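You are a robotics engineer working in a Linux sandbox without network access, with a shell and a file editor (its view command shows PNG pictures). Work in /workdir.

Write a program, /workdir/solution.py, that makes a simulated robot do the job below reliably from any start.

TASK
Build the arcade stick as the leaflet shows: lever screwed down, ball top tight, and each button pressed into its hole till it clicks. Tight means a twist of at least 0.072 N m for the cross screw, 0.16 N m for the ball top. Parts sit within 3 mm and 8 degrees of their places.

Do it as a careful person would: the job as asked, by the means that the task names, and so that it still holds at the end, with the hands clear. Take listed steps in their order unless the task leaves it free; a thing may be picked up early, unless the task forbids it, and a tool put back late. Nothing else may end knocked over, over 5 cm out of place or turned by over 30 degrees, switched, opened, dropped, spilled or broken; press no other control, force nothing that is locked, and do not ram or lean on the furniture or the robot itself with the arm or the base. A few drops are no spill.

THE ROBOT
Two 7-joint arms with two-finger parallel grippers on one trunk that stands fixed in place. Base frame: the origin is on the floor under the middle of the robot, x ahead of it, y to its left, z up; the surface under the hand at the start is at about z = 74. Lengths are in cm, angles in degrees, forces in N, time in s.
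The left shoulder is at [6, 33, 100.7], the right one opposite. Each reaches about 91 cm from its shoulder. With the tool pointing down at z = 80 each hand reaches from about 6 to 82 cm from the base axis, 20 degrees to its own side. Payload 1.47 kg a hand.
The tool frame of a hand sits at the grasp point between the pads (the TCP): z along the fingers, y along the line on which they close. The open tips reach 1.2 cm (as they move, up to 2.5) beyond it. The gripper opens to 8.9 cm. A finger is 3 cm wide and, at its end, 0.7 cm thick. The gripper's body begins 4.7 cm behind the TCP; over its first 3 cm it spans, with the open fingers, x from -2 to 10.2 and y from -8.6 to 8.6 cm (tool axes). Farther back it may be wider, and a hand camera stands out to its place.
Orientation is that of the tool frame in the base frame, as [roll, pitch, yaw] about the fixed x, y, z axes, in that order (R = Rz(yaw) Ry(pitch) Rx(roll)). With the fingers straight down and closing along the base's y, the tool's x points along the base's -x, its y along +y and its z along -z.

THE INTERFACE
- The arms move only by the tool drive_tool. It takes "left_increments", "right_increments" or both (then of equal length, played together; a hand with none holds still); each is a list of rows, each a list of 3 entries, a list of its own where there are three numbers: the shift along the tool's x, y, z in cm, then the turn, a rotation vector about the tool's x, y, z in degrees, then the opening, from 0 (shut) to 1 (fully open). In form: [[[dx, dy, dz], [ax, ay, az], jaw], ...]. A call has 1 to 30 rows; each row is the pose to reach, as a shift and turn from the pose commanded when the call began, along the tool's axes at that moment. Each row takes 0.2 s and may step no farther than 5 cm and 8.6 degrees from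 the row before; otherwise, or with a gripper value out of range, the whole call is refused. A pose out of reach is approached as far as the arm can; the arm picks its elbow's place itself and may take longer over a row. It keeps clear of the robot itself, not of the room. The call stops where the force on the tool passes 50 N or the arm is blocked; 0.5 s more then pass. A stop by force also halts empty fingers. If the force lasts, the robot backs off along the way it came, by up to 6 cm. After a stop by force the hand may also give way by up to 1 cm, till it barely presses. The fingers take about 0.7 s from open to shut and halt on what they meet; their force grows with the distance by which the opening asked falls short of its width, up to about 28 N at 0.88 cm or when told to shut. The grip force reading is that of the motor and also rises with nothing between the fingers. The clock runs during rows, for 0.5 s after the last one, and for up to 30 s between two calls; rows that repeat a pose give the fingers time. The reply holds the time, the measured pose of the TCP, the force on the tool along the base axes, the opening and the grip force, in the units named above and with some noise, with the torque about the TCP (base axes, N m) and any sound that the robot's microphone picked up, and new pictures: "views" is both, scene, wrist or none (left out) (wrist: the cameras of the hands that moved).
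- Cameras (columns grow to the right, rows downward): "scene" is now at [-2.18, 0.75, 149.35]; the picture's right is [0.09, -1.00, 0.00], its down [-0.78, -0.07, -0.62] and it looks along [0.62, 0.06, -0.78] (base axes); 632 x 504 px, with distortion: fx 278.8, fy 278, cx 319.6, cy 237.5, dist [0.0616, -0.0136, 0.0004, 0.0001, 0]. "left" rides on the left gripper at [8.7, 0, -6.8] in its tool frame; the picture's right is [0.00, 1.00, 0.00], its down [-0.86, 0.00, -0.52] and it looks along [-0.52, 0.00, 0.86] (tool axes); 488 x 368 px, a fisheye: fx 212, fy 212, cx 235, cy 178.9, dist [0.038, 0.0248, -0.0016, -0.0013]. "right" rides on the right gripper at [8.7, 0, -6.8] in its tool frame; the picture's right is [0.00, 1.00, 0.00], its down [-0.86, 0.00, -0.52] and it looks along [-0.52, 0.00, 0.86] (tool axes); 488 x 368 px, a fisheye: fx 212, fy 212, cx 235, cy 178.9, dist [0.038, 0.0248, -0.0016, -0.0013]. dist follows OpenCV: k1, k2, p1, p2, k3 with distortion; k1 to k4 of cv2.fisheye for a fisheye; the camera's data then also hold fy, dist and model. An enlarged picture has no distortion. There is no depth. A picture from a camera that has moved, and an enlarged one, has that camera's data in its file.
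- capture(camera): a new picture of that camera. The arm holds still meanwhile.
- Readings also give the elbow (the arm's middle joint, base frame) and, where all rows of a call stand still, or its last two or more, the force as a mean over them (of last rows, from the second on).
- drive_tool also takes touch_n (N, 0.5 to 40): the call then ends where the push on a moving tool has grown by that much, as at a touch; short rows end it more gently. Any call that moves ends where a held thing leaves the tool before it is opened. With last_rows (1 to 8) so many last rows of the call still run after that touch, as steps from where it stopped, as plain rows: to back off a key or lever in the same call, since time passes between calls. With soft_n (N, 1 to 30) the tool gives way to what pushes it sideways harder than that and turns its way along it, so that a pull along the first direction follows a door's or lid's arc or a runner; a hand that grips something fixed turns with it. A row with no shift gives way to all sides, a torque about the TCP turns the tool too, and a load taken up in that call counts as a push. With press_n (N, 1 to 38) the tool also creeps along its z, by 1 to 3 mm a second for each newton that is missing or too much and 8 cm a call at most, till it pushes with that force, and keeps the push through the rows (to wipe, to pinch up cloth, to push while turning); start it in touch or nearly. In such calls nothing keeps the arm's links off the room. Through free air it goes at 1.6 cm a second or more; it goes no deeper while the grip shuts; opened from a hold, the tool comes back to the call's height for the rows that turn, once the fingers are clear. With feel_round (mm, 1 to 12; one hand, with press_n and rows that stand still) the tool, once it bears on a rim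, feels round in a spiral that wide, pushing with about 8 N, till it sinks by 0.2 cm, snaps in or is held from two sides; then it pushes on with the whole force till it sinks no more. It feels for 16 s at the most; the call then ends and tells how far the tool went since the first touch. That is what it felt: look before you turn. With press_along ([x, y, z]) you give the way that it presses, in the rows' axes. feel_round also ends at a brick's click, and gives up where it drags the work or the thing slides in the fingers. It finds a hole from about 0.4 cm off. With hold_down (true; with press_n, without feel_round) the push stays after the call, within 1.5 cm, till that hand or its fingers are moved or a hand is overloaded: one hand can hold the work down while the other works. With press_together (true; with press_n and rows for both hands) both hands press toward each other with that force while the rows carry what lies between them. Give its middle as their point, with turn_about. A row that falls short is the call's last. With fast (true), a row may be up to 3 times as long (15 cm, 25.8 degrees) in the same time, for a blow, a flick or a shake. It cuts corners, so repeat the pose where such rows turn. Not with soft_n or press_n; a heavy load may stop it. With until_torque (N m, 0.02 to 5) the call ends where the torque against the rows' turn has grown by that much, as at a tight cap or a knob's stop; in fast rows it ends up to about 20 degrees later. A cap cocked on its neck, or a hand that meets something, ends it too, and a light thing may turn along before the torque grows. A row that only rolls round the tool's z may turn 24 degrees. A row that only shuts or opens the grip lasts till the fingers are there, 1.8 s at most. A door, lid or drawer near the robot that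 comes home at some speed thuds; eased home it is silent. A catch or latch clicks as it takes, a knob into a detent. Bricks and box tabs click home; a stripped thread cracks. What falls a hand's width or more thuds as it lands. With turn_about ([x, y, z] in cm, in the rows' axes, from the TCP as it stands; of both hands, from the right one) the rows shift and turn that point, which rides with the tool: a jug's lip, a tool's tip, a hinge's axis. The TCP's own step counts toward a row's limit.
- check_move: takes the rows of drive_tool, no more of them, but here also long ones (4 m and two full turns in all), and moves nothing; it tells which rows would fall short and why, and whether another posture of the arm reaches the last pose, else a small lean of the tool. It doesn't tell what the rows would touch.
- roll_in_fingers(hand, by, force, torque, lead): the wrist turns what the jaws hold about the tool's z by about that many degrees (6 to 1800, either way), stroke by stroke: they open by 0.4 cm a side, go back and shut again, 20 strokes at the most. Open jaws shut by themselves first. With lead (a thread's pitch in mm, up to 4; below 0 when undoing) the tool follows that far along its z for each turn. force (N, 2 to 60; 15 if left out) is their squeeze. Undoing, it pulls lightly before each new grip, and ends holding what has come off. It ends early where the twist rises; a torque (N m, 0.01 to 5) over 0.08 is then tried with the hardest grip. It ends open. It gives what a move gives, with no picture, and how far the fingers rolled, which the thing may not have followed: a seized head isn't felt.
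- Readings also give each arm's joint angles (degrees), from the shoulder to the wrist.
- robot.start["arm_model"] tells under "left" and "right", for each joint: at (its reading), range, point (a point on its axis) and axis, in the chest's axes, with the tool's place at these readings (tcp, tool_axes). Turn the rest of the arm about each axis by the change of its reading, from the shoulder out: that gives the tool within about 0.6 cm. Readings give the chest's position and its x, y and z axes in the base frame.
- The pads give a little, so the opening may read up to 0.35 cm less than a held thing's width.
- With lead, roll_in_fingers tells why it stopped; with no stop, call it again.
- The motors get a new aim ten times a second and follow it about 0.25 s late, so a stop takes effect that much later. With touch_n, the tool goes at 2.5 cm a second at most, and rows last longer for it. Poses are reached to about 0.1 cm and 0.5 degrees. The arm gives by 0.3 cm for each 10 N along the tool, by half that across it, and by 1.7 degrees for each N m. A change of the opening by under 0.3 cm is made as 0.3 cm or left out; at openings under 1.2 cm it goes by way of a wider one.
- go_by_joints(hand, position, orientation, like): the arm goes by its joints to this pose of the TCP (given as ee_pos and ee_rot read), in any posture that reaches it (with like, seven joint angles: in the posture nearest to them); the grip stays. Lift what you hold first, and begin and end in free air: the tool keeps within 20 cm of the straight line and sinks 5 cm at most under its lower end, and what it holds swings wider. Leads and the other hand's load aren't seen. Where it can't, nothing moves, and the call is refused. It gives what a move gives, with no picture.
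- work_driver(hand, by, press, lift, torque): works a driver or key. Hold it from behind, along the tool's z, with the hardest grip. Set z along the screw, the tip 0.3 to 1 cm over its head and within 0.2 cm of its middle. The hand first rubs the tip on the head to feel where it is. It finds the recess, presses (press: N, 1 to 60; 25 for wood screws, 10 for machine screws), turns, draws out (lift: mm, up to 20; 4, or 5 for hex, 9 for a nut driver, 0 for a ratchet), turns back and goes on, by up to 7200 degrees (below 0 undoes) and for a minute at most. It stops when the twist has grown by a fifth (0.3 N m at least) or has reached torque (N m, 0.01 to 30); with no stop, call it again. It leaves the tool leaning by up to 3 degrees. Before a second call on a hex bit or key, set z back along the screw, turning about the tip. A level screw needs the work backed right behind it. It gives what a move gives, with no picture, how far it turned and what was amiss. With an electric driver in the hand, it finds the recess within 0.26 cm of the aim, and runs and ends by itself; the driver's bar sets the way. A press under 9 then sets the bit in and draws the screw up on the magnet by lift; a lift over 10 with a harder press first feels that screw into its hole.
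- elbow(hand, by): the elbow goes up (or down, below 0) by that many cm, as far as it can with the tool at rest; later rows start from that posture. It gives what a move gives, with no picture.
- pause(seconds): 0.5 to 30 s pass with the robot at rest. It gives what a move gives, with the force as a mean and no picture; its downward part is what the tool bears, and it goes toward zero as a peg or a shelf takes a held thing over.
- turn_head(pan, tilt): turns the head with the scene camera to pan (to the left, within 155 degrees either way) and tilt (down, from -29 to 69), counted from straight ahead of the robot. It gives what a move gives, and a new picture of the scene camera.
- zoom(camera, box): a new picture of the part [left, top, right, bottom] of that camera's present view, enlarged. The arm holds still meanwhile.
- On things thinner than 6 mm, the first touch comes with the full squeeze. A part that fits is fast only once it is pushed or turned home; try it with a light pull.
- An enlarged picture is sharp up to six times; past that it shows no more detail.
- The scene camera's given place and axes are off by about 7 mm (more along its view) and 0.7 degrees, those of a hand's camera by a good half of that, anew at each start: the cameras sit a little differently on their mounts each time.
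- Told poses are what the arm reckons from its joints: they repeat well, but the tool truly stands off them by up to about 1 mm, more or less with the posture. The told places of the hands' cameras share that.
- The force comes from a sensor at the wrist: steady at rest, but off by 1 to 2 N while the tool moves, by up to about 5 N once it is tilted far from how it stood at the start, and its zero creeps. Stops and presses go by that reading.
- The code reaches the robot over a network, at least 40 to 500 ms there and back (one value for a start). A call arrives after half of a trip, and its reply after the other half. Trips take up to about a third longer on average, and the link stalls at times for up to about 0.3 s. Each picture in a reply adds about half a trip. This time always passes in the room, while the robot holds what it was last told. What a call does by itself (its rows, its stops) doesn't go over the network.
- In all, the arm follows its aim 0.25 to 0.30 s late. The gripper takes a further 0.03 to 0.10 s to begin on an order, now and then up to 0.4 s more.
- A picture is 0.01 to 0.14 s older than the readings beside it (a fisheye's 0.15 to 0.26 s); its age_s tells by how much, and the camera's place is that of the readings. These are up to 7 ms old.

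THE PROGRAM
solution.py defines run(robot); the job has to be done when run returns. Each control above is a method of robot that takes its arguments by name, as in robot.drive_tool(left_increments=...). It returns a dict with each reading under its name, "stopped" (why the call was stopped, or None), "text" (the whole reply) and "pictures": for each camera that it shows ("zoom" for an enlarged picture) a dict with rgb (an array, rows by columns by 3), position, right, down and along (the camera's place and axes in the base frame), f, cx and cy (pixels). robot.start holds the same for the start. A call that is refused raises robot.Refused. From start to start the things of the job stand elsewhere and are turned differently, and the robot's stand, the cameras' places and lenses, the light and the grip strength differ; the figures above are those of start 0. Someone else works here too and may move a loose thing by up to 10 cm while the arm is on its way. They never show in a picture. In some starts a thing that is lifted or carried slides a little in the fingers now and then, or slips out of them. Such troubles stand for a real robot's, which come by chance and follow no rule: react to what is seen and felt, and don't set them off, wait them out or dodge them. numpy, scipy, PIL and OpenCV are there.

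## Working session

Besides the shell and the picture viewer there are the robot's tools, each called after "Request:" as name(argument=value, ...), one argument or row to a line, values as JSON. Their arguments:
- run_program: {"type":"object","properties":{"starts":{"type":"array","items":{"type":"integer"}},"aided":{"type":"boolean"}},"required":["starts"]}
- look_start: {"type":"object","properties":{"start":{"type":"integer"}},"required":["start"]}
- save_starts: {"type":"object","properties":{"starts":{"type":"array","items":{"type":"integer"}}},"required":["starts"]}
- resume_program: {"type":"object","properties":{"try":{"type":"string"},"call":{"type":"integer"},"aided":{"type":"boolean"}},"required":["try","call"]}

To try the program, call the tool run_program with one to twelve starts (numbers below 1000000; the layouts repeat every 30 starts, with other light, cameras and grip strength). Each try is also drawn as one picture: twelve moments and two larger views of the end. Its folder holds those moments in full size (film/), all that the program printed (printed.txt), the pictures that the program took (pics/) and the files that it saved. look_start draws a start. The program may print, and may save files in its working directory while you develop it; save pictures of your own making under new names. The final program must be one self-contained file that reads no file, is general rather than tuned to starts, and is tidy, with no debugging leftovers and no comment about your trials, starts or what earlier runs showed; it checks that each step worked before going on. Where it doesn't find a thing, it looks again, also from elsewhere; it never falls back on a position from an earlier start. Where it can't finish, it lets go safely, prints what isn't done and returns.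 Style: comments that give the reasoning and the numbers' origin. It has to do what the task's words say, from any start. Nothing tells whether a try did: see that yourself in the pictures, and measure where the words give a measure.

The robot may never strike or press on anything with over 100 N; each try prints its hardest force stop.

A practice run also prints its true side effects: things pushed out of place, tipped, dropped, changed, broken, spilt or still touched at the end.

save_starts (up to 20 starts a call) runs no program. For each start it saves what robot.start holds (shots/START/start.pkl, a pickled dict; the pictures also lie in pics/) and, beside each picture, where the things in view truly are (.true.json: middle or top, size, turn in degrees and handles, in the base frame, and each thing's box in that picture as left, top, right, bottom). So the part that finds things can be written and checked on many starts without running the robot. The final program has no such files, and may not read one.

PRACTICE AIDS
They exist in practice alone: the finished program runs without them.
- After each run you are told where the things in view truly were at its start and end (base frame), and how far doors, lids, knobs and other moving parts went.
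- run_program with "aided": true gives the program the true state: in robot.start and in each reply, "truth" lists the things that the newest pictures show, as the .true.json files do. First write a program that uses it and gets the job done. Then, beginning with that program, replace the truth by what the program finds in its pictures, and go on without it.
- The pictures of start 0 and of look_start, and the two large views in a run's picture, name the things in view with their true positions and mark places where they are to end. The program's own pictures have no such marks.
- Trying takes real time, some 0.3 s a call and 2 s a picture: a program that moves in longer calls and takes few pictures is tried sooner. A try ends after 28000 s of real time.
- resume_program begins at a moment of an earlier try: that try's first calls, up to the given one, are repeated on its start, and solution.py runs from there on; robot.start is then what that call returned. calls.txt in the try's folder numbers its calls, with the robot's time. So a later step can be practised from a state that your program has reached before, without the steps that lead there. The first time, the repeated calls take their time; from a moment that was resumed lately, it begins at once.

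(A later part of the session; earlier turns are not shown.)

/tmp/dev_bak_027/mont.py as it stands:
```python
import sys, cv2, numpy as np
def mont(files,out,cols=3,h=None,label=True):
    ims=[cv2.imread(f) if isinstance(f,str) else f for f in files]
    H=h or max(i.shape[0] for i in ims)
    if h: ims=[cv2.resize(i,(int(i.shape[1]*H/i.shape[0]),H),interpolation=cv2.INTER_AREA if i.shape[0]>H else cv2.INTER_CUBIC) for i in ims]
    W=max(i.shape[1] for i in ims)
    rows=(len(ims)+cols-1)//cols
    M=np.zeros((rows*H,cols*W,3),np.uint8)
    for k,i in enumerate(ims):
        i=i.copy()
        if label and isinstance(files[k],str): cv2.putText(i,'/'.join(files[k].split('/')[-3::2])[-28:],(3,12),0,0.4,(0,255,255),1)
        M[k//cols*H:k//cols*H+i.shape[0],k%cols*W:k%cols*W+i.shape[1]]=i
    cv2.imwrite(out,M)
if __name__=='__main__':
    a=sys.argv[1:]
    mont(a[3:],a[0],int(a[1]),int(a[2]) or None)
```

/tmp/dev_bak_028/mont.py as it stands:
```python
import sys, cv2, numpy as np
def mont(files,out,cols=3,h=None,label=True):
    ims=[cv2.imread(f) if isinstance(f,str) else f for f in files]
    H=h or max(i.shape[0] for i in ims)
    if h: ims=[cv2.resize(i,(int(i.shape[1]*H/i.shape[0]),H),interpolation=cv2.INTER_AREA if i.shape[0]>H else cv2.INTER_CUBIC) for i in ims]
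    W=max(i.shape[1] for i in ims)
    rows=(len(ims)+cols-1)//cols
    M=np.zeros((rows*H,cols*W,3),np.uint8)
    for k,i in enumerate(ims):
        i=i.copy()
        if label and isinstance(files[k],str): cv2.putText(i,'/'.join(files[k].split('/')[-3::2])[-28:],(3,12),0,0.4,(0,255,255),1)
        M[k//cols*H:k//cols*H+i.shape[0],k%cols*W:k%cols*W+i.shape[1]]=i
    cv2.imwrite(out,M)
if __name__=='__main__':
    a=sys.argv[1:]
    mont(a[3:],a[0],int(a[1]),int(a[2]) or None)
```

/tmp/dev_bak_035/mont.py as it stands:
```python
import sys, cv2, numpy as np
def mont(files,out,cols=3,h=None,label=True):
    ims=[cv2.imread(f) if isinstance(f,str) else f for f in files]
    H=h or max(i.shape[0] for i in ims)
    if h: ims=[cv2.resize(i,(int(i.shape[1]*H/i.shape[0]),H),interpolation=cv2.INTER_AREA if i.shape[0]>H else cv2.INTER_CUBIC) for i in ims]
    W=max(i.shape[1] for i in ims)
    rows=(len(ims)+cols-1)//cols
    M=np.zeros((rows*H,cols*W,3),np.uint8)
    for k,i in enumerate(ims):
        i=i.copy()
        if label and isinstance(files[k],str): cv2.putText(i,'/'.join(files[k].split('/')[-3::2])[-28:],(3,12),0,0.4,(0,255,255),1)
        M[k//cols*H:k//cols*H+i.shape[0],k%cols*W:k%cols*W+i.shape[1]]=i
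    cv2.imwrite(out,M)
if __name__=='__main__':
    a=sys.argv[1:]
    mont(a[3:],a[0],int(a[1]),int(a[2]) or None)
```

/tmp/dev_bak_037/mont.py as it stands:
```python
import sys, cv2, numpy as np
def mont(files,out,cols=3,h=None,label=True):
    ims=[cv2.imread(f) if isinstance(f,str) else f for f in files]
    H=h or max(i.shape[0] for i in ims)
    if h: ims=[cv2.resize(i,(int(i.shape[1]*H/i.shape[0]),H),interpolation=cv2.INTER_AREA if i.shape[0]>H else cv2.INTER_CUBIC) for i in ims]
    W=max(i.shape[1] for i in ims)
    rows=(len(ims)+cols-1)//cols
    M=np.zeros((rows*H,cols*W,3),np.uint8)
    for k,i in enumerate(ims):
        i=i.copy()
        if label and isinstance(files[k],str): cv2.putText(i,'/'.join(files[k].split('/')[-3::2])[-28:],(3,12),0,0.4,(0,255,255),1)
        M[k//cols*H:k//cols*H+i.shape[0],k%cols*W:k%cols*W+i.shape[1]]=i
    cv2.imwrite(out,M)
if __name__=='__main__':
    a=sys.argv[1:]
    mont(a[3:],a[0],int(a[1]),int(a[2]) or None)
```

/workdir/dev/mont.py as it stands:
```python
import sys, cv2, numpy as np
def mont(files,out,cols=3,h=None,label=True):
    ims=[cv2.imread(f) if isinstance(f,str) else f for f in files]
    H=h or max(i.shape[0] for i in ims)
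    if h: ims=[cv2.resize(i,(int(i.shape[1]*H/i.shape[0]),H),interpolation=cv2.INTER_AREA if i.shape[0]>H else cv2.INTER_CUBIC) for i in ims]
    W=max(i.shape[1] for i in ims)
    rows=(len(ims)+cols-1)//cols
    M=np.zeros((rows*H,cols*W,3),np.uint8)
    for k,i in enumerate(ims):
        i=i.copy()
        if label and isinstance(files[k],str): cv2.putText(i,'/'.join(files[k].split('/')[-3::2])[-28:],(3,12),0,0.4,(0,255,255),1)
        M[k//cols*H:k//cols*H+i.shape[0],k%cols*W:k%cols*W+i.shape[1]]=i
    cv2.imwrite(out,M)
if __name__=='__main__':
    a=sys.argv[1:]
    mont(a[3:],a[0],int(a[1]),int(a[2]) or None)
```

Request:
run_program(
  starts=[204,206,203,195,184,208,197,183,199,205,190,201],
  aided=true,
)

```text
start 204: the program ran to its end; ended at 1595 s after 848 calls; force stops 0; side effects: none; picture: runs/040_start204/film.png
truly, at the start (base frame, cm): arcade stick case middle [59.9, 7.9, 76.6], turned 84.0 degrees; joystick lever middle [60.1, 35.6, 77.7], turned -69.0 degrees; dust washer middle [70.0, 35.9, 76.9], turned -90.0 degrees; ball top middle [76.1, 35.9, 75.7], turned 104.0 degrees; pink push button middle [81.8, -24.0, 75.6], turned -63.0 degrees; white push button middle [50.3, -12.4, 75.6], turned 101.0 degrees; green push button middle [55.2, -34.3, 75.6], turned 69.0 degrees; blue push button middle [57.9, -20.6, 75.6], turned 43.0 degrees; red push button middle [46.9, -29.2, 75.6], turned -175.0 degrees; grey push button middle [43.2, -14.1, 75.6], turned 92.0 degrees; orange push button middle [63.7, -13.3, 75.6], turned 115.0 degrees; yellow push button middle [70.1, -17.8, 75.6], turned -49.0 degrees; electric cross screwdriver middle [45.8, 41.3, 89.9], turned -101.0 degrees; way bar (green end pushed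 in: it drives in; red: o middle [45.4, 41.4, 84.8], slid to 0.5 (shut -0.5, open 0.5); electric cross screwdriver shaft middle [45.9, 41.3, 79.5], turned to -0.0 degrees (shut 0.0, open 360.0); tool block middle [45.9, 41.3, 77.5], turned -101.0 degrees
truly, at the end (base frame, cm): arcade stick case middle [59.2, 8.5, 76.6], turned 81.0 degrees; joystick lever middle [57.9, 0.4, 79.9], turned -98.0 degrees; dust washer middle [57.9, 0.5, 80.0], turned -99.0 degrees; cross screw middle [61.2, -0.1, 79.0], turned 83.0 degrees; ball top middle [57.9, 0.4, 84.3], turned 70.0 degrees; pink push button middle [63.5, 17.5, 78.4], turned -23.0 degrees; white push button middle [53.4, 12.4, 78.4], turned 123.0 degrees; green push button middle [59.2, 18.6, 78.4], turned 122.0 degrees; blue push button middle [63.3, 9.0, 78.4], turned 47.0 degrees; red push button middle [59.1, 10.3, 78.4], turned -136.0 degrees; grey push button middle [54.1, 16.9, 78.4], turned 171.0 degrees; orange push button middle [62.8, 13.4, 78.4], turned 135.0 degrees; yellow push button middle [58.5, 14.4, 78.4], turned 63.0 degrees; electric cross screwdriver middle [46.1, 41.3, 89.9], turned -101.0 degrees; way bar (green end pushed in: it drives in; red: o middle [45.5, 41.4, 84.9], slid to 0.5 (shut -0.5, open 0.5); electric cross screwdriver shaft middle [45.8, 41.3, 79.5], turned to -4564.5 degrees (shut 0.0, open 360.0)
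truly, parts that move: way bar (green end pushed in: it drives in; red: o slides from -5 (shut) to 5 (open) mm: 5 at the start, 5 to 5 on the way, 5 at the end; electric cross screwdriver shaft turns from 0 (shut) to 360 (open) degrees: -0 at the start, -4564.5 to -0 on the way, -4564.5 at the end
Setback: the first screw cannot be carried to its place.
The arcade stick is built.

start 206: the program ran to its end; ended at 1349 s after 854 calls; force stops 0; side effects: none; picture: runs/040_start206/film.png
truly, at the start (base frame, cm): arcade stick case middle [51.0, 11.4, 76.6], turned 160.0 degrees; joystick lever middle [55.6, 29.8, 77.7], turned -95.0 degrees; dust washer middle [74.6, 36.0, 76.9], turned -107.0 degrees; ball top middle [78.2, 44.6, 75.7], turned 110.0 degrees; pink push button middle [68.1, -23.6, 75.6], turned -170.0 degrees; white push button middle [68.9, -18.3, 75.6], turned 115.0 degrees; green push button middle [44.5, -16.4, 75.6], turned 157.0 degrees; blue push button middle [73.9, 10.6, 75.6], turned 62.0 degrees; red push button middle [79.2, -29.5, 75.6], turned 59.0 degrees; grey push button middle [56.3, -8.0, 75.6], turned 28.0 degrees; orange push button middle [56.8, -35.5, 75.6], turned 157.0 degrees; yellow push button middle [72.5, -11.7, 75.6], turned 9.0 degrees; electric cross screwdriver middle [53.2, 39.7, 89.9], turned -96.0 degrees; way bar (green end pushed in: it drives in; red: o middle [52.8, 39.7, 84.8], slid to 0.5 (shut -0.5, open 0.5); electric cross screwdriver shaft middle [53.3, 39.7, 79.5], turned to -0.0 degrees (shut 0.0, open 360.0); tool block middle [53.3, 39.7, 77.5], turned -96.0 degrees
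truly, at the end (base frame, cm): arcade stick case middle [51.0, 11.4, 76.6], turned 160.0 degrees; joystick lever middle [58.6, 8.6, 79.9], turned 160.0 degrees; dust washer middle [58.6, 8.6, 80.0], turned -172.0 degrees; cross screw middle [57.5, 5.4, 79.0], turned 7.0 degrees; ball top middle [58.6, 8.6, 84.3], turned 75.0 degrees; pink push button middle [42.9, 17.3, 78.4], turned -72.0 degrees; white push button middle [46.1, 6.4, 78.4], turned 109.0 degrees; green push button middle [41.1, 13.3, 78.4], turned -160.0 degrees; blue push button middle [51.2, 15.6, 78.4], turned 29.0 degrees; red push button middle [49.2, 11.7, 78.4], turned 105.0 degrees; grey push button middle [41.8, 7.9, 78.4], turned -6.0 degrees; orange push button middle [46.9, 15.9, 78.4], turned 179.0 degrees; yellow push button middle [45.0, 11.9, 78.4], turned 0.0 degrees; electric cross screwdriver middle [53.5, 39.7, 89.9], turned -96.0 degrees; way bar (green end pushed in: it drives in; red: o middle [52.9, 39.8, 84.9], slid to 0.5 (shut -0.5, open 0.5); electric cross screwdriver shaft middle [53.3, 39.7, 79.5], turned to -4667.6 degrees (shut 0.0, open 360.0)
truly, parts that move: way bar (green end pushed in: it drives in; red: o slides from -5 (shut) to 5 (open) mm: 5 at the start, 5 to 5 on the way, 5 at the end; electric cross screwdriver shaft turns from 0 (shut) to 360 (open) degrees: -0 at the start, -4667.6 to -0 on the way, -4667.6 at the end
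Setback: the red is nowhere to be seen.
The arcade stick is built.

start 203: the program ran to its end; ended at 1393 s after 773 calls; force stops 0; side effects: none; picture: runs/040_start203/film.png
truly, at the start (base frame, cm): arcade stick case middle [49.8, -0.6, 76.6], turned 6.0 degrees; joystick lever middle [53.9, 23.3, 77.7], turned -74.0 degrees; dust washer middle [69.0, 25.5, 76.9], turned -89.0 degrees; ball top middle [71.8, 37.2, 75.7], turned -142.0 degrees; pink push button middle [58.0, -16.3, 75.6], turned -59.0 degrees; white push button middle [87.7, -28.7, 75.6], turned -152.0 degrees; green push button middle [60.0, -24.6, 75.6], turned 21.0 degrees; blue push button middle [52.3, -27.9, 75.6], turned 0.0 degrees; red push button middle [72.5, -8.2, 75.6], turned 125.0 degrees; grey push button middle [64.4, -15.1, 75.6], turned 132.0 degrees; orange push button middle [71.8, 4.1, 75.6], turned 163.0 degrees; yellow push button middle [46.2, -31.0, 75.6], turned 97.0 degrees; electric cross screwdriver middle [59.0, 35.8, 89.9], turned -67.0 degrees; way bar (green end pushed in: it drives in; red: o middle [58.5, 35.6, 84.8], slid to 0.5 (shut -0.5, open 0.5); electric cross screwdriver shaft middle [59.0, 35.8, 79.5], turned to -0.0 degrees (shut 0.0, open 360.0); tool block middle [59.0, 35.8, 77.5], turned -67.0 degrees
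truly, at the end (base frame, cm): arcade stick case middle [49.8, -0.5, 76.6], turned 6.0 degrees; joystick lever middle [41.8, -1.2, 79.9], turned -174.0 degrees; dust washer middle [41.8, -1.2, 80.0], turned -97.0 degrees; ball top middle [41.8, -1.2, 84.3], turned -54.0 degrees; pink push button middle [59.6, -2.3, 78.4], turned -115.0 degrees; white push button middle [52.1, 6.2, 78.4], turned 123.0 degrees; green push button middle [59.6, 2.1, 78.4], turned 42.0 degrees; blue push button middle [51.4, -4.3, 78.4], turned 81.0 degrees; red push button middle [51.5, 0.1, 78.4], turned 130.0 degrees; grey push button middle [56.6, 6.7, 78.4], turned 153.0 degrees; orange push button middle [55.4, -2.7, 78.4], turned -148.0 degrees; yellow push button middle [55.4, 1.7, 78.4], turned 154.0 degrees; electric cross screwdriver middle [59.2, 35.8, 89.9], turned -67.0 degrees; way bar (green end pushed in: it drives in; red: o middle [58.6, 35.6, 84.9], slid to 0.5 (shut -0.5, open 0.5); electric cross screwdriver shaft middle [59.0, 35.8, 79.5], turned to -4669.1 degrees (shut 0.0, open 360.0); tool block middle [58.9, 35.8, 77.5], turned -67.0 degrees
truly, parts that move: way bar (green end pushed in: it drives in; red: o slides from -5 (shut) to 5 (open) mm: 5 at the start, 5 to 5 on the way, 5 at the end; electric cross screwdriver shaft turns from 0 (shut) to 360 (open) degrees: -0 at the start, -4669.1 to -0 on the way, -4669.1 at the end
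The arcade stick is built.

start 195: the program ran to its end; ended at 1419 s after 797 calls; force stops 0; side effects: none; picture: runs/040_start195/film.png
truly, at the start (base frame, cm): arcade stick case middle [69.2, -3.9, 76.6], turned 91.0 degrees; joystick lever middle [48.3, 10.8, 77.7], turned 94.0 degrees; dust washer middle [74.8, 26.7, 76.9], turned -94.0 degrees; ball top middle [74.8, 38.1, 75.6], turned 139.0 degrees; pink push button middle [45.5, -0.8, 75.6], turned -108.0 degrees; white push button middle [64.2, -30.5, 75.6], turned -67.0 degrees; green push button middle [73.9, -41.7, 75.6], turned 17.0 degrees; blue push button middle [49.9, -12.5, 75.6], turned 145.0 degrees; red push button middle [45.5, -46.0, 75.6], turned 65.0 degrees; grey push button middle [37.7, -21.7, 75.6], turned -153.0 degrees; orange push button middle [55.0, 2.3, 75.6], turned -115.0 degrees; yellow push button middle [39.5, -27.4, 75.6], turned -38.0 degrees; electric cross screwdriver middle [54.2, 31.5, 89.9], turned -108.0 degrees; way bar (green end pushed in: it drives in; red: o middle [53.8, 31.7, 84.8], slid to 0.5 (shut -0.5, open 0.5); electric cross screwdriver shaft middle [54.3, 31.5, 79.5], turned to -0.0 degrees (shut 0.0, open 360.0); tool block middle [54.3, 31.5, 77.5], turned -108.0 degrees
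truly, at the end (base frame, cm): arcade stick case middle [53.7, 0.5, 76.6], turned 75.0 degrees; joystick lever middle [51.5, -7.3, 79.9], turned 75.0 degrees; dust washer middle [51.5, -7.3, 80.0], turned -110.0 degrees; cross screw middle [54.8, -8.2, 79.0], turned 46.0 degrees; ball top middle [51.5, -7.3, 84.3], turned 132.0 degrees; pink push button middle [58.9, 9.1, 78.4], turned -50.0 degrees; white push button middle [48.3, 5.1, 78.4], turned -31.0 degrees; green push button middle [54.7, 10.6, 78.4], turned 62.0 degrees; blue push button middle [57.9, 0.6, 78.4], turned 126.0 degrees; red push button middle [53.8, 2.4, 78.4], turned 111.0 degrees; grey push button middle [49.5, 9.4, 78.4], turned -139.0 degrees; orange push button middle [57.8, 5.0, 78.4], turned -142.0 degrees; yellow push button middle [53.6, 6.5, 78.4], turned 8.0 degrees; electric cross screwdriver middle [54.4, 31.5, 89.9], turned -108.0 degrees; way bar (green end pushed in: it drives in; red: o middle [53.9, 31.7, 84.9], slid to 0.5 (shut -0.5, open 0.5); electric cross screwdriver shaft middle [54.3, 31.6, 79.5], turned to -4595.6 degrees (shut 0.0, open 360.0)
truly, parts that move: way bar (green end pushed in: it drives in; red: o slides from -5 (shut) to 5 (open) mm: 5 at the start, 5 to 5 on the way, 5 at the end; electric cross screwdriver shaft turns from 0 (shut) to 360 (open) degrees: -0 at the start, -4595.6 to -0 on the way, -4595.6 at the end
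The arcade stick is built.

start 184: the program ran to its end; ended at 1557 s after 726 calls; force stops 0; side effects: none; picture: runs/040_start184/film.png
truly, at the start (base frame, cm): arcade stick case middle [53.5, -11.8, 76.6], turned 176.0 degrees; joystick lever middle [59.9, 14.2, 77.7], turned -138.0 degrees; dust washer middle [69.8, 23.0, 76.9], turned -97.0 degrees; ball top middle [73.1, 6.6, 75.7], turned 98.0 degrees; pink push button middle [47.9, 4.0, 75.6], turned -97.0 degrees; white push button middle [65.5, -36.5, 75.6], turned 170.0 degrees; green push button middle [61.7, -45.5, 75.6], turned 59.0 degrees; blue push button middle [37.2, -27.8, 75.6], turned -56.0 degrees; red push button middle [62.5, -26.8, 75.6], turned -169.0 degrees; grey push button middle [74.2, -31.1, 75.6], turned -10.0 degrees; orange push button middle [75.2, -20.1, 75.6], turned 40.0 degrees; yellow push button middle [46.4, -29.8, 75.6], turned -108.0 degrees; electric cross screwdriver middle [46.1, 20.0, 89.9], turned -63.0 degrees; way bar (green end pushed in: it drives in; red: o middle [45.7, 19.8, 84.8], slid to 0.5 (shut -0.5, open 0.5); electric cross screwdriver shaft middle [46.2, 20.0, 79.5], turned to -0.0 degrees (shut 0.0, open 360.0); tool block middle [46.2, 20.0, 77.5], turned -63.0 degrees
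truly, at the end (base frame, cm): arcade stick case middle [46.1, -4.6, 76.6], turned 175.0 degrees; joystick lever middle [54.1, -5.4, 79.9], turned 175.0 degrees; dust washer middle [54.2, -5.4, 80.0], turned -100.0 degrees; ball top middle [54.1, -5.4, 84.3], turned 95.0 degrees; pink push button middle [36.7, -0.9, 78.4], turned -105.0 degrees; white push button middle [42.5, -10.7, 78.4], turned -164.0 degrees; green push button middle [36.0, -5.3, 78.4], turned 90.0 degrees; blue push button middle [45.2, -0.5, 78.4], turned -31.0 degrees; red push button middle [44.2, -4.8, 78.4], turned -132.0 degrees; grey push button middle [38.0, -10.3, 78.4], turned -11.0 degrees; orange push button middle [40.9, -1.3, 78.4], turned 31.0 degrees; yellow push button middle [40.1, -5.6, 78.4], turned -83.0 degrees; electric cross screwdriver middle [46.4, 20.0, 89.9], turned -63.0 degrees; way bar (green end pushed in: it drives in; red: o middle [45.8, 19.8, 84.9], slid to 0.5 (shut -0.5, open 0.5); electric cross screwdriver shaft middle [46.1, 20.0, 79.5], turned to -4619.0 degrees (shut 0.0, open 360.0); tool block middle [46.1, 20.0, 77.5], turned -63.0 degrees
truly, parts that move: way bar (green end pushed in: it drives in; red: o slides from -5 (shut) to 5 (open) mm: 5 at the start, 5 to 5 on the way, 5 at the end; electric cross screwdriver shaft turns from 0 (shut) to 360 (open) degrees: -0 at the start, -4619 to -0 on the way, -4619 at the end
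The arcade stick is built.

start 208: the program ran to its end; ended at 1711 s after 1033 calls; force stops 0; side effects: none; picture: runs/040_start208/film.png
truly, at the start (base frame, cm): arcade stick case middle [68.3, -1.2, 76.6], turned 6.0 degrees; joystick lever middle [70.3, 14.6, 77.7], turned 108.0 degrees; dust washer middle [80.0, 20.9, 76.9], turned -90.0 degrees; ball top middle [59.1, 15.5, 75.7], turned -173.0 degrees; pink push button middle [68.9, -25.6, 75.6], turned -103.0 degrees; white push button middle [76.4, -52.8, 75.6], turned 135.0 degrees; green push button middle [54.1, -29.5, 75.6], turned 160.0 degrees; blue push button middle [62.4, -53.2, 75.6], turned -4.0 degrees; red push button middle [62.0, -25.9, 75.6], turned -6.0 degrees; grey push button middle [84.4, -41.0, 75.6], turned 161.0 degrees; orange push button middle [74.4, -33.5, 75.6], turned 15.0 degrees; yellow push button middle [60.1, -19.6, 75.6], turned -143.0 degrees; electric cross screwdriver middle [63.8, 27.4, 89.9], turned -88.0 degrees; way bar (green end pushed in: it drives in; red: o middle [63.3, 27.4, 84.8], slid to 0.5 (shut -0.5, open 0.5); electric cross screwdriver shaft middle [63.9, 27.4, 79.5], turned to -0.0 degrees (shut 0.0, open 360.0); tool block middle [63.9, 27.4, 77.5], turned -88.0 degrees
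truly, at the end (base frame, cm): arcade stick case middle [57.9, -6.1, 76.6], turned 4.0 degrees; joystick lever middle [49.8, -6.6, 79.9], turned 4.0 degrees; dust washer middle [49.8, -6.6, 80.0], turned -176.0 degrees; ball top middle [49.8, -6.6, 84.3], turned -162.0 degrees; pink push button middle [67.7, -8.2, 78.4], turned -141.0 degrees; white push button middle [60.5, 0.5, 78.4], turned -173.0 degrees; green push button middle [67.8, -3.7, 78.4], turned 177.0 degrees; blue push button middle [59.4, -10.0, 78.4], turned 88.0 degrees; red push button middle [59.7, -5.6, 78.4], turned 36.0 degrees; grey push button middle [64.9, 0.9, 78.4], turned -174.0 degrees; orange push button middle [63.5, -8.5, 78.4], turned 37.0 degrees; yellow push button middle [63.6, -4.1, 78.4], turned -67.0 degrees; electric cross screwdriver middle [64.0, 27.5, 89.9], turned -88.0 degrees
truly, parts that move: way bar (green end pushed in: it drives in; red: o slides from -5 (shut) to 5 (open) mm: 5 at the start, 5 to 5 on the way, 5 at the end; electric cross screwdriver shaft turns from 0 (shut) to 360 (open) degrees: -0 at the start, -4669.2 to -0 on the way, -4669.2 at the end
Setback: the fingers met something on the way down to the second screw.
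Setback: the fingers met something on the way down to the second screw.
The arcade stick is built.

start 197: the program ran to its end; ended at 1351 s after 746 calls; force stops 0; side effects: none; picture: runs/040_start197/film.png
truly, at the start (base frame, cm): arcade stick case middle [67.5, 13.0, 76.6], turned -90.0 degrees; joystick lever middle [50.9, 24.9, 77.7], turned 64.0 degrees; dust washer middle [75.0, 40.9, 76.9], turned -90.0 degrees; ball top middle [81.5, 44.5, 75.7], turned -99.0 degrees; pink push button middle [52.1, -8.8, 75.6], turned -73.0 degrees; white push button middle [53.6, -26.6, 75.6], turned 180.0 degrees; green push button middle [49.7, -2.6, 75.6], turned 158.0 degrees; blue push button middle [66.8, -26.2, 75.6], turned -164.0 degrees; red push button middle [69.4, -19.4, 75.6], turned 130.0 degrees; grey push button middle [81.6, 0.5, 75.6], turned 46.0 degrees; orange push button middle [76.2, -17.3, 75.6], turned -34.0 degrees; yellow push button middle [60.3, -7.0, 75.6], turned 85.0 degrees; electric cross screwdriver middle [65.3, 38.0, 89.9], turned -116.0 degrees; way bar (green end pushed in: it drives in; red: o middle [64.9, 38.2, 84.8], slid to 0.5 (shut -0.5, open 0.5); electric cross screwdriver shaft middle [65.4, 37.9, 79.5], turned to -0.0 degrees (shut 0.0, open 360.0); tool block middle [65.4, 37.9, 77.5], turned -116.0 degrees
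truly, at the end (base frame, cm): arcade stick case middle [62.9, 13.7, 76.6], turned -85.0 degrees; joystick lever middle [62.3, 21.8, 79.9], turned 95.0 degrees; dust washer middle [62.3, 21.7, 80.0], turned -70.0 degrees; ball top middle [62.3, 21.8, 84.3], turned -126.0 degrees; pink push button middle [60.9, 3.9, 78.4], turned -63.0 degrees; white push button middle [69.5, 11.2, 78.4], turned -146.0 degrees; green push button middle [65.3, 3.9, 78.4], turned 163.0 degrees; blue push button middle [59.0, 12.2, 78.4], turned -154.0 degrees; red push button middle [63.4, 11.9, 78.4], turned 153.0 degrees; grey push button middle [69.9, 6.8, 78.4], turned -25.0 degrees; orange push button middle [60.5, 8.1, 78.4], turned 2.0 degrees; yellow push button middle [64.9, 8.0, 78.4], turned 76.0 degrees; electric cross screwdriver middle [65.6, 37.7, 89.9], turned -116.0 degrees; way bar (green end pushed in: it drives in; red: o middle [65.1, 38.0, 84.9], slid to 0.5 (shut -0.5, open 0.5)
truly, parts that move: way bar (green end pushed in: it drives in; red: o slides from -5 (shut) to 5 (open) mm: 5 at the start, 5 to 5 on the way, 5 at the end; electric cross screwdriver shaft turns from 0 (shut) to 360 (open) degrees: -0 at the start, -4702.4 to -0 on the way, -4702.4 at the end
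The arcade stick is built.

start 183: the program ran to its end; ended at 1068 s after 652 calls; force stops 0; side effects: none; picture: runs/040_start183/film.png
truly, at the start (base frame, cm): arcade stick case middle [62.5, 3.0, 76.6], turned -90.0 degrees; joystick lever middle [46.5, 16.1, 77.7], turned -92.0 degrees; dust washer middle [65.8, 35.2, 76.9], turned -88.0 degrees; ball top middle [52.7, 23.0, 75.7], turned 91.0 degrees; pink push button middle [51.8, -16.7, 75.6], turned -1.0 degrees; white push button middle [75.8, -24.9, 75.6], turned 92.0 degrees; green push button middle [41.2, -12.2, 75.6], turned 25.0 degrees; blue push button middle [76.6, 11.4, 75.6], turned -56.0 degrees; red push button middle [75.4, 1.2, 75.6], turned 12.0 degrees; grey push button middle [61.4, -39.7, 75.6], turned -126.0 degrees; orange push button middle [67.6, -24.2, 75.6], turned 106.0 degrees; yellow push button middle [55.4, -32.7, 75.6], turned -44.0 degrees; electric cross screwdriver middle [55.0, 32.9, 89.9], turned -120.0 degrees; way bar (green end pushed in: it drives in; red: o middle [54.6, 33.1, 84.8], slid to 0.5 (shut -0.5, open 0.5); tool block middle [55.1, 32.9, 77.5], turned -120.0 degrees; screw holder middle [65.8, 33.8, 75.6], turned -88.0 degrees
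truly, at the end (base frame, cm): arcade stick case middle [60.6, 2.8, 76.6], turned -87.0 degrees; joystick lever middle [60.3, 10.9, 79.9], turned -88.0 degrees; dust washer middle [60.3, 10.9, 80.0], turned -84.0 degrees; cross screw middle [63.7, 11.0, 79.0], turned 42.0 degrees; ball top middle [60.3, 10.9, 84.3], turned 171.0 degrees; pink push button middle [58.2, -7.0, 78.4], turned -26.0 degrees; white push button middle [67.1, 0.1, 78.4], turned 127.0 degrees; green push button middle [62.7, -7.1, 78.4], turned 70.0 degrees; blue push button middle [56.6, 1.4, 78.4], turned -70.0 degrees; red push button middle [61.1, 1.0, 78.4], turned 18.0 degrees; grey push button middle [67.3, -4.4, 78.4], turned -50.0 degrees; orange push button middle [58.0, -2.8, 78.4], turned 123.0 degrees; yellow push button middle [62.5, -2.9, 78.4], turned -88.0 degrees; electric cross screwdriver middle [55.2, 32.7, 89.9], turned -120.0 degrees; way bar (green end pushed in: it drives in; red: o middle [54.7, 33.0, 84.9], slid to 0.5 (shut -0.5, open 0.5); electric cross screwdriver shaft middle [55.0, 32.8, 79.5], turned to -4687.5 degrees (shut 0.0, open 360.0)
truly, parts that move: way bar (green end pushed in: it drives in; red: o slides from -5 (shut) to 5 (open) mm: 5 at the start, 5 to 5 on the way, 5 at the end; electric cross screwdriver shaft turns from 0 (shut) to 360 (open) degrees: 0 at the start, -4687.5 to 0 on the way, -4687.5 at the end
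The arcade stick is built.

start 199: the program ran to its end; ended at 1144 s after 696 calls; force stops 0; side effects: none; picture: runs/040_start199/film.png
truly, at the start (base frame, cm): arcade stick case middle [52.3, 1.4, 76.6], turned -4.0 degrees; joystick lever middle [47.5, 23.2, 77.7], turned -131.0 degrees; dust washer middle [73.4, 23.7, 76.9], turned -93.0 degrees; ball top middle [58.3, 24.0, 75.7], turned -116.0 degrees; pink push button middle [42.1, -24.4, 75.6], turned 55.0 degrees; white push button middle [48.6, -21.2, 75.6], turned 164.0 degrees; green push button middle [57.3, -24.6, 75.6], turned -113.0 degrees; blue push button middle [61.4, -13.2, 75.6], turned 32.0 degrees; red push button middle [65.2, -21.3, 75.6], turned 89.0 degrees; grey push button middle [61.5, -30.5, 75.6], turned -75.0 degrees; orange push button middle [78.5, -32.6, 75.6], turned -156.0 degrees; yellow push button middle [68.1, -15.3, 75.6], turned 45.0 degrees; electric cross screwdriver middle [58.4, 35.0, 89.9], turned -99.0 degrees; way bar (green end pushed in: it drives in; red: o middle [58.0, 35.1, 84.8], slid to 0.5 (shut -0.5, open 0.5); electric cross screwdriver shaft middle [58.5, 35.0, 79.5], turned to -0.0 degrees (shut 0.0, open 360.0); tool block middle [58.5, 35.0, 77.5], turned -99.0 degrees
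truly, at the end (base frame, cm): arcade stick case middle [52.3, 1.4, 76.6], turned -4.0 degrees; joystick lever middle [44.3, 2.0, 79.9], turned 176.0 degrees; dust washer middle [44.3, 2.0, 80.0], turned -98.0 degrees; ball top middle [44.3, 2.0, 84.3], turned -112.0 degrees; pink push button middle [61.7, -2.0, 78.4], turned 69.0 degrees; white push button middle [55.7, 7.6, 78.4], turned -168.0 degrees; green push button middle [62.4, 2.3, 78.4], turned -109.0 degrees; blue push button middle [53.3, -2.7, 78.4], turned 44.0 degrees; red push button middle [54.1, 1.7, 78.4], turned 129.0 degrees; grey push button middle [60.2, 7.3, 78.4], turned -54.0 degrees; orange push button middle [57.5, -1.8, 78.4], turned -97.0 degrees; yellow push button middle [58.2, 2.6, 78.4], turned 68.0 degrees; electric cross screwdriver middle [58.7, 34.9, 89.9], turned -100.0 degrees; way bar (green end pushed in: it drives in; red: o middle [58.1, 35.0, 84.9], slid to 0.5 (shut -0.5, open 0.5); electric cross screwdriver shaft middle [58.4, 35.0, 79.5], turned to -4649.7 degrees (shut 0.0, open 360.0); tool block middle [58.4, 35.0, 77.5], turned -99.0 degrees
truly, parts that move: way bar (green end pushed in: it drives in; red: o slides from -5 (shut) to 5 (open) mm: 5 at the start, 5 to 5 on the way, 5 at the end; electric cross screwdriver shaft turns from 0 (shut) to 360 (open) degrees: -0 at the start, -4649.7 to -0 on the way, -4649.7 at the end
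The arcade stick is built.

start 205: the program ran to its end; ended at 1495 s after 817 calls; force stops 0; side effects: none; picture: runs/040_start205/film.png
truly, at the start (base frame, cm): arcade stick case middle [50.8, 5.0, 76.6], turned -158.0 degrees; joystick lever middle [59.6, 33.3, 77.7], turned -45.0 degrees; dust washer middle [75.1, 34.7, 76.9], turned -70.0 degrees; ball top middle [68.9, 48.7, 75.7], turned 104.0 degrees; pink push button middle [31.6, -12.9, 75.6], turned -44.0 degrees; white push button middle [77.0, -7.6, 75.6], turned 14.0 degrees; green push button middle [55.8, -25.1, 75.6], turned 16.0 degrees; blue push button middle [68.0, -17.6, 75.6], turned 2.0 degrees; red push button middle [55.8, -15.1, 75.6], turned -129.0 degrees; grey push button middle [64.3, -26.7, 75.6], turned -109.0 degrees; orange push button middle [71.3, -5.5, 75.6], turned 6.0 degrees; yellow push button middle [85.7, -19.4, 75.6], turned -166.0 degrees; electric cross screwdriver middle [44.9, 29.7, 89.9], turned -67.0 degrees; way bar (green end pushed in: it drives in; red: o middle [44.5, 29.5, 84.8], slid to 0.5 (shut -0.5, open 0.5); electric cross screwdriver shaft middle [45.0, 29.7, 79.5], turned to -0.0 degrees (shut 0.0, open 360.0); tool block middle [45.0, 29.7, 77.5], turned -67.0 degrees
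truly, at the end (base frame, cm): arcade stick case middle [50.8, 4.9, 76.6], turned -158.0 degrees; joystick lever middle [58.4, 7.9, 79.9], turned -158.0 degrees; dust washer middle [58.4, 7.9, 80.0], turned -76.0 degrees; cross screw middle [59.6, 4.7, 79.0], turned -2.0 degrees; ball top middle [58.4, 7.9, 84.3], turned 67.0 degrees; pink push button middle [40.9, 3.9, 78.4], turned -33.0 degrees; white push button middle [50.4, -2.1, 78.4], turned 35.0 degrees; green push button middle [42.2, -0.3, 78.4], turned 39.0 degrees; blue push button middle [48.2, 8.2, 78.4], turned 57.0 degrees; red push button middle [49.3, 3.9, 78.4], turned -107.0 degrees; grey push button middle [46.3, -3.8, 78.4], turned -75.0 degrees; orange push button middle [44.8, 5.5, 78.4], turned 41.0 degrees; yellow push button middle [46.0, 1.3, 78.4], turned 144.0 degrees; electric cross screwdriver middle [45.2, 29.9, 89.9], turned -66.0 degrees; way bar (green end pushed in: it drives in; red: o middle [44.6, 29.6, 84.9], slid to 0.5 (shut -0.5, open 0.5); electric cross screwdriver shaft middle [44.9, 29.8, 79.5], turned to -4607.8 degrees (shut 0.0, open 360.0)
truly, parts that move: way bar (green end pushed in: it drives in; red: o slides from -5 (shut) to 5 (open) mm: 5 at the start, 5 to 5 on the way, 5 at the end; electric cross screwdriver shaft turns from 0 (shut) to 360 (open) degrees: -0 at the start, -4607.8 to -0 on the way, -4607.8 at the end
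Setback: the lever is not where it was.
The arcade stick is built.

start 190: the program ran to its end; ended at 1582 s after 831 calls; force stops 0; side effects: none; picture: runs/040_start190/film.png
truly, at the start (base frame, cm): arcade stick case middle [52.9, -5.6, 76.6], turned -109.0 degrees; joystick lever middle [53.6, 21.2, 77.7], turned 152.0 degrees; dust washer middle [75.9, 22.0, 76.9], turned -78.0 degrees; ball top middle [74.5, 34.7, 75.6], turned 37.0 degrees; pink push button middle [37.9, -32.7, 75.6], turned -60.0 degrees; white push button middle [48.0, -30.5, 75.6], turned 48.0 degrees; green push button middle [67.2, -35.1, 75.6], turned -30.0 degrees; blue push button middle [64.3, -26.3, 75.6], turned 92.0 degrees; red push button middle [57.1, -42.9, 75.6], turned 107.0 degrees; grey push button middle [72.8, -26.9, 75.6], turned -121.0 degrees; orange push button middle [58.9, -50.6, 75.6], turned -6.0 degrees; yellow push button middle [54.1, -27.6, 75.6], turned 17.0 degrees; electric cross screwdriver middle [51.4, 34.7, 89.9], turned -105.0 degrees; way bar (green end pushed in: it drives in; red: o middle [50.9, 34.8, 84.8], slid to 0.5 (shut -0.5, open 0.5); electric cross screwdriver shaft middle [51.4, 34.7, 79.5], turned to -0.0 degrees (shut 0.0, open 360.0); tool block middle [51.5, 34.6, 77.5], turned -105.0 degrees
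truly, at the end (base frame, cm): arcade stick case middle [52.8, -5.4, 76.6], turned -109.0 degrees; joystick lever middle [55.6, 2.2, 79.9], turned 70.0 degrees; dust washer middle [55.6, 2.2, 80.0], turned -79.0 degrees; cross screw middle [58.8, 1.1, 79.0], turned 12.0 degrees; ball top middle [55.6, 2.2, 84.3], turned 126.0 degrees; pink push button middle [47.0, -13.5, 78.4], turned -41.0 degrees; white push button middle [57.8, -10.3, 78.4], turned 71.0 degrees; green push button middle [51.0, -15.4, 78.4], turned 26.0 degrees; blue push button middle [48.6, -5.2, 78.4], turned 74.0 degrees; red push button middle [52.6, -7.2, 78.4], turned 143.0 degrees; grey push button middle [56.3, -14.6, 78.4], turned -63.0 degrees; orange push button middle [48.4, -9.6, 78.4], turned 34.0 degrees; yellow push button middle [52.4, -11.4, 78.4], turned 73.0 degrees; electric cross screwdriver middle [51.6, 34.6, 89.9], turned -104.0 degrees; way bar (green end pushed in: it drives in; red: o middle [51.0, 34.8, 84.9], slid to 0.5 (shut -0.5, open 0.5); electric cross screwdriver shaft middle [51.4, 34.7, 79.5], turned to -4657.5 degrees (shut 0.0, open 360.0)
truly, parts that move: way bar (green end pushed in: it drives in; red: o slides from -5 (shut) to 5 (open) mm: 5 at the start, 5 to 5 on the way, 5 at the end; electric cross screwdriver shaft turns from 0 (shut) to 360 (open) degrees: -0 at the start, -4657.5 to -0 on the way, -4657.5 at the end
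Setback: the yellow is not where it was.
The arcade stick is built.

start 201: the program ran to its end; ended at 1479 s after 739 calls; force stops 0; side effects: none; picture: runs/040_start201/film.png
truly, at the start (base frame, cm): arcade stick case middle [61.3, -1.7, 76.6], turned -88.0 degrees; joystick lever middle [82.1, 38.5, 77.7], turned -122.0 degrees; dust washer middle [70.1, 24.2, 76.9], turned -78.0 degrees; ball top middle [65.5, 34.7, 75.6], turned 81.0 degrees; pink push button middle [65.9, -22.5, 75.6], turned -178.0 degrees; white push button middle [45.1, -35.9, 75.6], turned 41.0 degrees; green push button middle [63.0, -35.2, 75.6], turned 26.0 degrees; blue push button middle [75.0, -9.2, 75.6], turned -71.0 degrees; red push button middle [52.0, -29.4, 75.6], turned -135.0 degrees; grey push button middle [73.3, -20.1, 75.6], turned -45.0 degrees; orange push button middle [46.0, -10.3, 75.6], turned -150.0 degrees; yellow push button middle [75.9, -1.4, 75.6], turned 5.0 degrees; electric cross screwdriver middle [56.3, 30.0, 89.9], turned -57.0 degrees; way bar (green end pushed in: it drives in; red: o middle [56.0, 29.8, 84.8], slid to 0.5 (shut -0.5, open 0.5); electric cross screwdriver shaft middle [56.4, 30.1, 79.5], turned to -0.0 degrees (shut 0.0, open 360.0); tool block middle [56.4, 30.1, 77.5], turned -57.0 degrees
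truly, at the end (base frame, cm): arcade stick case middle [61.3, -1.5, 76.6], turned -90.0 degrees; joystick lever middle [61.5, 6.7, 79.9], turned -90.0 degrees; dust washer middle [61.5, 6.7, 80.0], turned -93.0 degrees; cross screw middle [64.8, 6.6, 79.0], turned 15.0 degrees; ball top middle [61.5, 6.7, 84.3], turned 41.0 degrees; pink push button middle [58.6, -11.1, 78.4], turned -160.0 degrees; white push button middle [67.8, -4.5, 78.4], turned 74.0 degrees; green push button middle [63.0, -11.5, 78.4], turned -33.0 degrees; blue push button middle [57.4, -2.7, 78.4], turned -103.0 degrees; red push button middle [61.8, -3.3, 78.4], turned -106.0 degrees; grey push button middle [67.8, -9.0, 78.4], turned -17.0 degrees; orange push button middle [58.6, -6.9, 78.4], turned -152.0 degrees; yellow push button middle [63.0, -7.3, 78.4], turned 51.0 degrees; electric cross screwdriver middle [56.7, 30.0, 89.9], turned -56.0 degrees; way bar (green end pushed in: it drives in; red: o middle [56.1, 29.8, 84.9], slid to 0.5 (shut -0.5, open 0.5); electric cross screwdriver shaft middle [56.4, 30.1, 79.5], turned to -4625.4 degrees (shut 0.0, open 360.0)
truly, parts that move: way bar (green end pushed in: it drives in; red: o slides from -5 (shut) to 5 (open) mm: 5 at the start, 5 to 5 on the way, 5 at the end; electric cross screwdriver shaft turns from 0 (shut) to 360 (open) degrees: -0 at the start, -4625.4 to -0 on the way, -4625.4 at the end
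The arcade stick is built.
```

```bash
cd /workdir/dev && cp p?_*.py /tmp/bak_c9/; python3 sum.py 040 q; echo; grep -B14 -A3 'Setback' ../runs/040_start204/log.txt | cut -c1-210
```

```text
040_start183 [652 1068s] END real 1218 
   [650 1063s] The arcade stick is built.
040_start184 [726 1557s] END real 1568 
   [723 1550s] The arcade stick is built.
040_start190 [831 1582s] END real 1589 
   [546 1140s] Setback: the yellow is not where it was. set_button_in:pinkx4 
   [829 1578s] The arcade stick is built.
040_start195 [797 1419s] END real 1492 
   [795 1413s] The arcade stick is built.
040_start197 [744 1351s] END real 1402 
   [135 215s] REFUSED go_by_joints it found no way there; nothing moved {'hand': 'left', 'position': [28.039250500067077, 46.76790087006333, 108.0], 'lik 
   [135 215s] REFUSED go_by_joints it found no way there; nothing moved {'hand': 'left', 'position': [28.039250500067077, 46.76790087006333, 108.0], 'lik 
   [742 1345s] The arcade stick is built.
040_start199 [696 1144s] END real 1266 set_button_in:whitex4 set_button_in:bluex4 
   [694 1139s] The arcade stick is built.
040_start201 [739 1479s] END real 1535 set_screw_in:firstx4 
   [737 1473s] The arcade stick is built.
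040_start203 [772 1393s] END real 1474 
   [98 145s] REFUSED go_by_joints it found no way there; nothing moved {'hand': 'right', 'position': [28.039250500067077, -46.77790087006333, 108.0], 'li set_screw_in:secondx4 
   [770 1387s] The arcade stick is built.
040_start204 [848 1595s] END real 1652 
   [217 376s] Setback: the first screw cannot be carried to its place. 
   [846 1590s] The arcade stick is built.
040_start205 [817 1495s] END real 1580 
   [144 243s] Setback: the lever is not where it was. set_button_in:greenx4 
   [814 1488s] The arcade stick is built.
040_start206 [854 1349s] END real 1432 
   [191 262s]  survey ['red MISSING'] 
   [555 943s] Setback: the red is nowhere to be seen. 
   [852 1343s] The arcade stick is built.
040_start208 [1033 1711s] END real 1768 set_screw_in:firstx3 
   [281 459s] Setback: the fingers met something on the way down to the second screw. 
   [406 658s] Setback: the fingers met something on the way down to the second screw. set_button_in:bluex4 set_button_in:orangex3 
   [1030 1704s] The arcade stick is built.
held ball: n15 [0.9  0.93 0.93] med 0.95 | held button: n120 [0.75 0.78 0.79] med 0.92 | held driver: n36 [0.75 0.79 0.81] med 0.94 | held lever: n12 [0.72 0.74 0.75] med 0.81 | held screw: n59 [0.45 0.51 0.61] med 0.76 | held washer: n12 [0.77 0.83 0.84] med 0.89 | inspect ball: n16 [0.83 0.85 0.88] med 0.94 | inspect button: n27 [0.23 0.23 0.23] med 0.87 | inspect lever: n1 [0.88] med 0.88 | inspect screw: n77 [0.37 0.37 0.37] med 0.52 | seat ball: n12 [0.88 0.88 0.9 ] med 0.92 | seat button: n96 [0.83 0.83 0.84] med 0.96 | seat lever: n12 [0.68 0.69 0.69] med 0.77 | seat screw: n24 [0.72 0.73 0.73] med 0.78 | seat washer: n12 [0.59 0.61 0.61] med 0.65 | sight ball: n86 [0.75 0.79 0.81] med 0.92 | sight block: n12 [1.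 1. 1.] med 1.00 | sight button: n103 [0.06 0.82 0.83] med 0.92 | sight case: n254 [0.85 0.88 0.88] med 1.00 | sight driver: n30 [0.57 0.59 0.61] med 0.73 | sight lever: n18 [0.08 0.76 0.78] med 0.82 | sight screw: n41 [0.37 0.46 0.48] med 0.69 | sight washer: n12 [0.93 0.93 0.93] med 0.98 | 
[168 293s]  held lever #13 q 0.83 hold [-0.12 -0.03  2.32] z [ 0.02 -0.01 -1.  ] err [-0.08  0.07  0.01] tilt 0.8/1 yaw -0.1
[172 297s]  sight l case #14 q 0.97 err [-0.    0.06  0.04] tilt 0.0/0 yaw -0.1
[175 302s]   lower touch off [-0.04  0.01  2.17] F [-0.8  0.4 -0.6]
[176 307s]   feel ['the left tool went since the first touch: [-0.09, 0.03, -2.2]'] : it sank and bears again, or is held from
[181 314s]  seat lever True h 0.1 #15 q 0.75 err [0.07 0.01 0.14] tilt 0.0/0 yaw -0.1
[181 314s] STEP set_screw_in first screw (real 346)
[185 321s]  sight l first screw #16 q 0.75 err [ 0.06  0.07 -0.04] tilt 80.0/79
[187 326s]   lower touch off [0.05 0.01 0.11] F [ 0.1  0.1 -0.1]
[188 328s]  grip first screw l lean 0 reach 70 w 0.88 at [75.3  20.72 76.52]
[193 337s]  sight l case #17 q 1.00 err [-0.03 -0.01  0.05] tilt 0.0/0 yaw -0.1
[203 354s]  held first screw #18 q 0.45 hold [-1.18  0.01  2.23] z [-0.17  0.01 -0.99] err [-0.06 -0.24 -0.21] tilt 9.9/24
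[207 364s]  held first screw #19 q 0.61 hold [-1.2   0.05  2.13] z [-0.41  0.02 -0.91] err [ 0.08  0.24 -0.03] tilt 14.4/15
[211 368s]  sight l case #20 q 0.94 err [-0.01  0.19  0.08] tilt 0.0/0 yaw -0.1
[216 375s]   lower touch off [-0.   -0.07  0.55] F [0.3 0.  0.2]
[217 376s] Setback: the first screw cannot be carried to its place.
[221 386s]   lower touch off [0.01 0.01 1.3 ] F [ 0.1  0.5 -0.2]
[223 390s]  set down [37.04 -7.31 81.59]
[310 504s]  sight l driver #21 q 0.67 err [-0.03  0.04  0.04] tilt 0.0/0 tip [-0.13  0.04  0.04] yaw -0.1
```

```bash
cd /workdir/dev && grep -E 'red|survey' ../runs/040_start206/log.txt | cut -c1-200; echo; grep -B5 -A1 'Setback' ../runs/040_start208/log.txt | cut -c1-210; grep -A14 'Setback' ../runs/040_start208/log.txt | tail -16| cut -c1-210
```

```text
[0 0s] STEP survey (real 0)
[110 158s]  inspect red [ 79.25 -29.64  74.  ] False #2 q 0.36 err [-0.3  -0.16 -0.06] tilt 180.0/0
[120 174s]  inspect red [78.25 44.81 74.  ] False #3 q 0.23 err [-1.01 74.15 -0.02] tilt 180.0/0
[120 174s]  inspect red [90.57 17.88 74.88] False #4 q 0.23 err [-1.01 74.15 -0.02] tilt 180.0/0
[120 174s]  inspect red [88.57 14.13 74.88] False #5 q 0.23 err [-1.01 74.15 -0.02] tilt 180.0/0
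[191 262s]  inspect red [ 79.13 -29.46  74.  ] False #15 q 0.38 err [-0.27 -0.11 -0.08] tilt 180.0/0
[191 262s]  inspect red [95.77 14.64 74.88] False #16 q 0.38 err [-0.27 -0.11 -0.08] tilt 180.0/0
[191 262s]  inspect red [90.57 17.88 74.88] False #17 q 0.38 err [-0.27 -0.11 -0.08] tilt 180.0/0
[191 262s]  inspect red [87.38 -2.85 74.88] False #18 q 0.38 err [-0.27 -0.11 -0.08] tilt 180.0/0
[191 262s]  inspect red [89.02 14.39 74.88] False #19 q 0.38 err [-0.27 -0.11 -0.08] tilt 180.0/0
[191 262s]  inspect red [88.13 15.65 74.88] False #20 q 0.38 err [-0.27 -0.11 -0.08] tilt 180.0/0
[191 262s]  survey ['red MISSING']
[555 943s] STEP set_button_in red (real 1007)
[555 943s] Setback: the red is nowhere to be seen.
[647 1053s]  inspect red [ 79.14 -29.47  74.  ] True #76 q 0.88 err [-0.09 -0.02 -0.  ] tilt 0.0/0
[647 1053s]  survey []
[651 1056s]  sight r red #77 q 0.98 err [-0.07 -0.01 -0.01] tilt 0.0/0
[654 1061s]  grip red r lean 10 reach 73 w 3.32 at [ 79.4  -29.54  78.33]
[659 1070s]  held red #78 q 0.87 hold [-0.59  0.01  1.59] z [ 0.17  0.   -0.98] err [-0.03  0.    0.07] tilt 0.2/0
[671 1083s]  seat red True h 0.13 #80 q 0.96 err [ 0.03 -0.06  0.03] tilt 0.0/0
[671 1083s] STEP press_button red (real 1150)

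[275 440s]  grip second screw l lean 15 reach 26 w 8.88 at [ 28.02  46.85 107.96]
[275 440s]  grip second screw l lean 15 reach 26 w 8.88 at [ 28.02  46.85 107.96]
[279 456s]  sight l second screw #26 q 0.70 err [0.06 0.04 0.05] tilt 80.0/80
[281 459s]   lower touch off [0.01 0.04 0.84] F [-0.3  0.4  0.4]
[281 459s]  grip second screw l lean 25 reach 66 w 1.56 at [71.32 25.25 77.52]
[281 459s] Setback: the fingers met something on the way down to the second screw.
[367 562s]  sight l driver #27 q 0.61 err [-0.08 -0.01  0.03] tilt 0.0/0 tip [-0.18 -0.01  0.03] yaw -0.6
--
[399 640s]  grip second screw l lean 15 reach 26 w 2.44 at [ 28.16  46.85 108.  ]
[399 640s]  grip second screw l lean 15 reach 26 w 2.44 at [ 28.16  46.85 108.  ]
[404 654s]  sight l second screw #33 q 0.79 err [0.07 0.05 0.08] tilt 80.0/80
[406 658s]   lower touch off [ 0.01 -0.01  2.29] F [-0.5  0.7  0.7]
[406 658s]  grip second screw l lean 45 reach 66 w 1.52 at [71.55 26.   78.9 ]
[406 658s] Setback: the fingers met something on the way down to the second screw.
[492 757s]  sight l driver #34 q 0.62 err [-0.06 -0.    0.02] tilt 0.0/0 tip [-0.16 -0.    0.02] yaw -0.6
[406 658s]  grip second screw l lean 45 reach 66 w 1.52 at [71.55 26.   78.9 ]
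[406 658s] Setback: the fingers met something on the way down to the second screw.
[492 757s]  sight l driver #34 q 0.62 err [-0.06 -0.    0.02] tilt 0.0/0 tip [-0.16 -0.    0.02] yaw -0.6
[502 792s]  inspect red [ 62.1  -25.78  74.  ] True #35 q 0.90 err [0.07 0.18 0.03] tilt 0.0/0
[513 816s]  inspect ball [59.19 15.47 75.66] True #36 q 0.94 err [ 0.08 -0.09  0.01] tilt 0.0/0
[513 816s]  inspect second screw [94.26 13.15 74.35] False #37 q 0.94 err [-12.22 -10.49   0.93] tilt 0.0/80
[521 829s]  inspect second screw [71.66 25.65 74.35] True #39 q 0.61 err [ 0.16 -0.05  0.06] tilt 80.0/80
[521 829s]  survey []
[523 835s]  grip second screw l lean 15 reach 26 w 2.4 at [ 27.94  46.79 107.92]
[523 835s]  grip second screw l lean 15 reach 26 w 2.4 at [ 27.94  46.79 107.92]
[523 835s]  grip second screw l lean 15 reach 26 w 2.4 at [ 27.94  46.79 107.92]
[523 835s]  grip second screw l lean 15 reach 26 w 2.4 at [ 27.94  46.79 107.92]
[527 848s]  sight l second screw #40 q 0.46 err [ 0.23 -0.13  0.06] tilt 80.0/80
[529 852s]   lower touch off [ 0.04 -0.04  0.3 ] F [ 0.2 -0.3  0.7]
[530 853s]  grip second screw l lean 60 reach 66 w 0.88 at [71.44 23.88 76.62]
[535 871s]   lower touch off [0.05 0.04 0.37] F [0.  0.7 0.3]
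```

```bash
cd /workdir/dev && R=../runs/040_start208; python3 mont.py /tmp/a.png 3 400 $R/m026_* $R/m033_* $R/m040_* ../runs/040_start206/m001_inspect* ../runs/040_start206/m002_* ../runs/040_start206/m003_* 2>&1 | tail -1; ls ../runs/040_start206/m00[1-4]*; sed -n '404,408p' $R/calls.txt | cut -c1-300
```

```text
AttributeError: 'NoneType' object has no attribute 'shape'
../runs/040_start206/m001_sight_driver.jpg
../runs/040_start206/m002_inspect_red.jpg
../runs/040_start206/m003_inspect_red.jpg
../runs/040_start206/m004_inspect_red.jpg
404 654.6 s zoom
405 656.5 s drive_tool
406 658.1 s drive_tool
407 660.4 s drive_tool
408 660.8 s check_move
```

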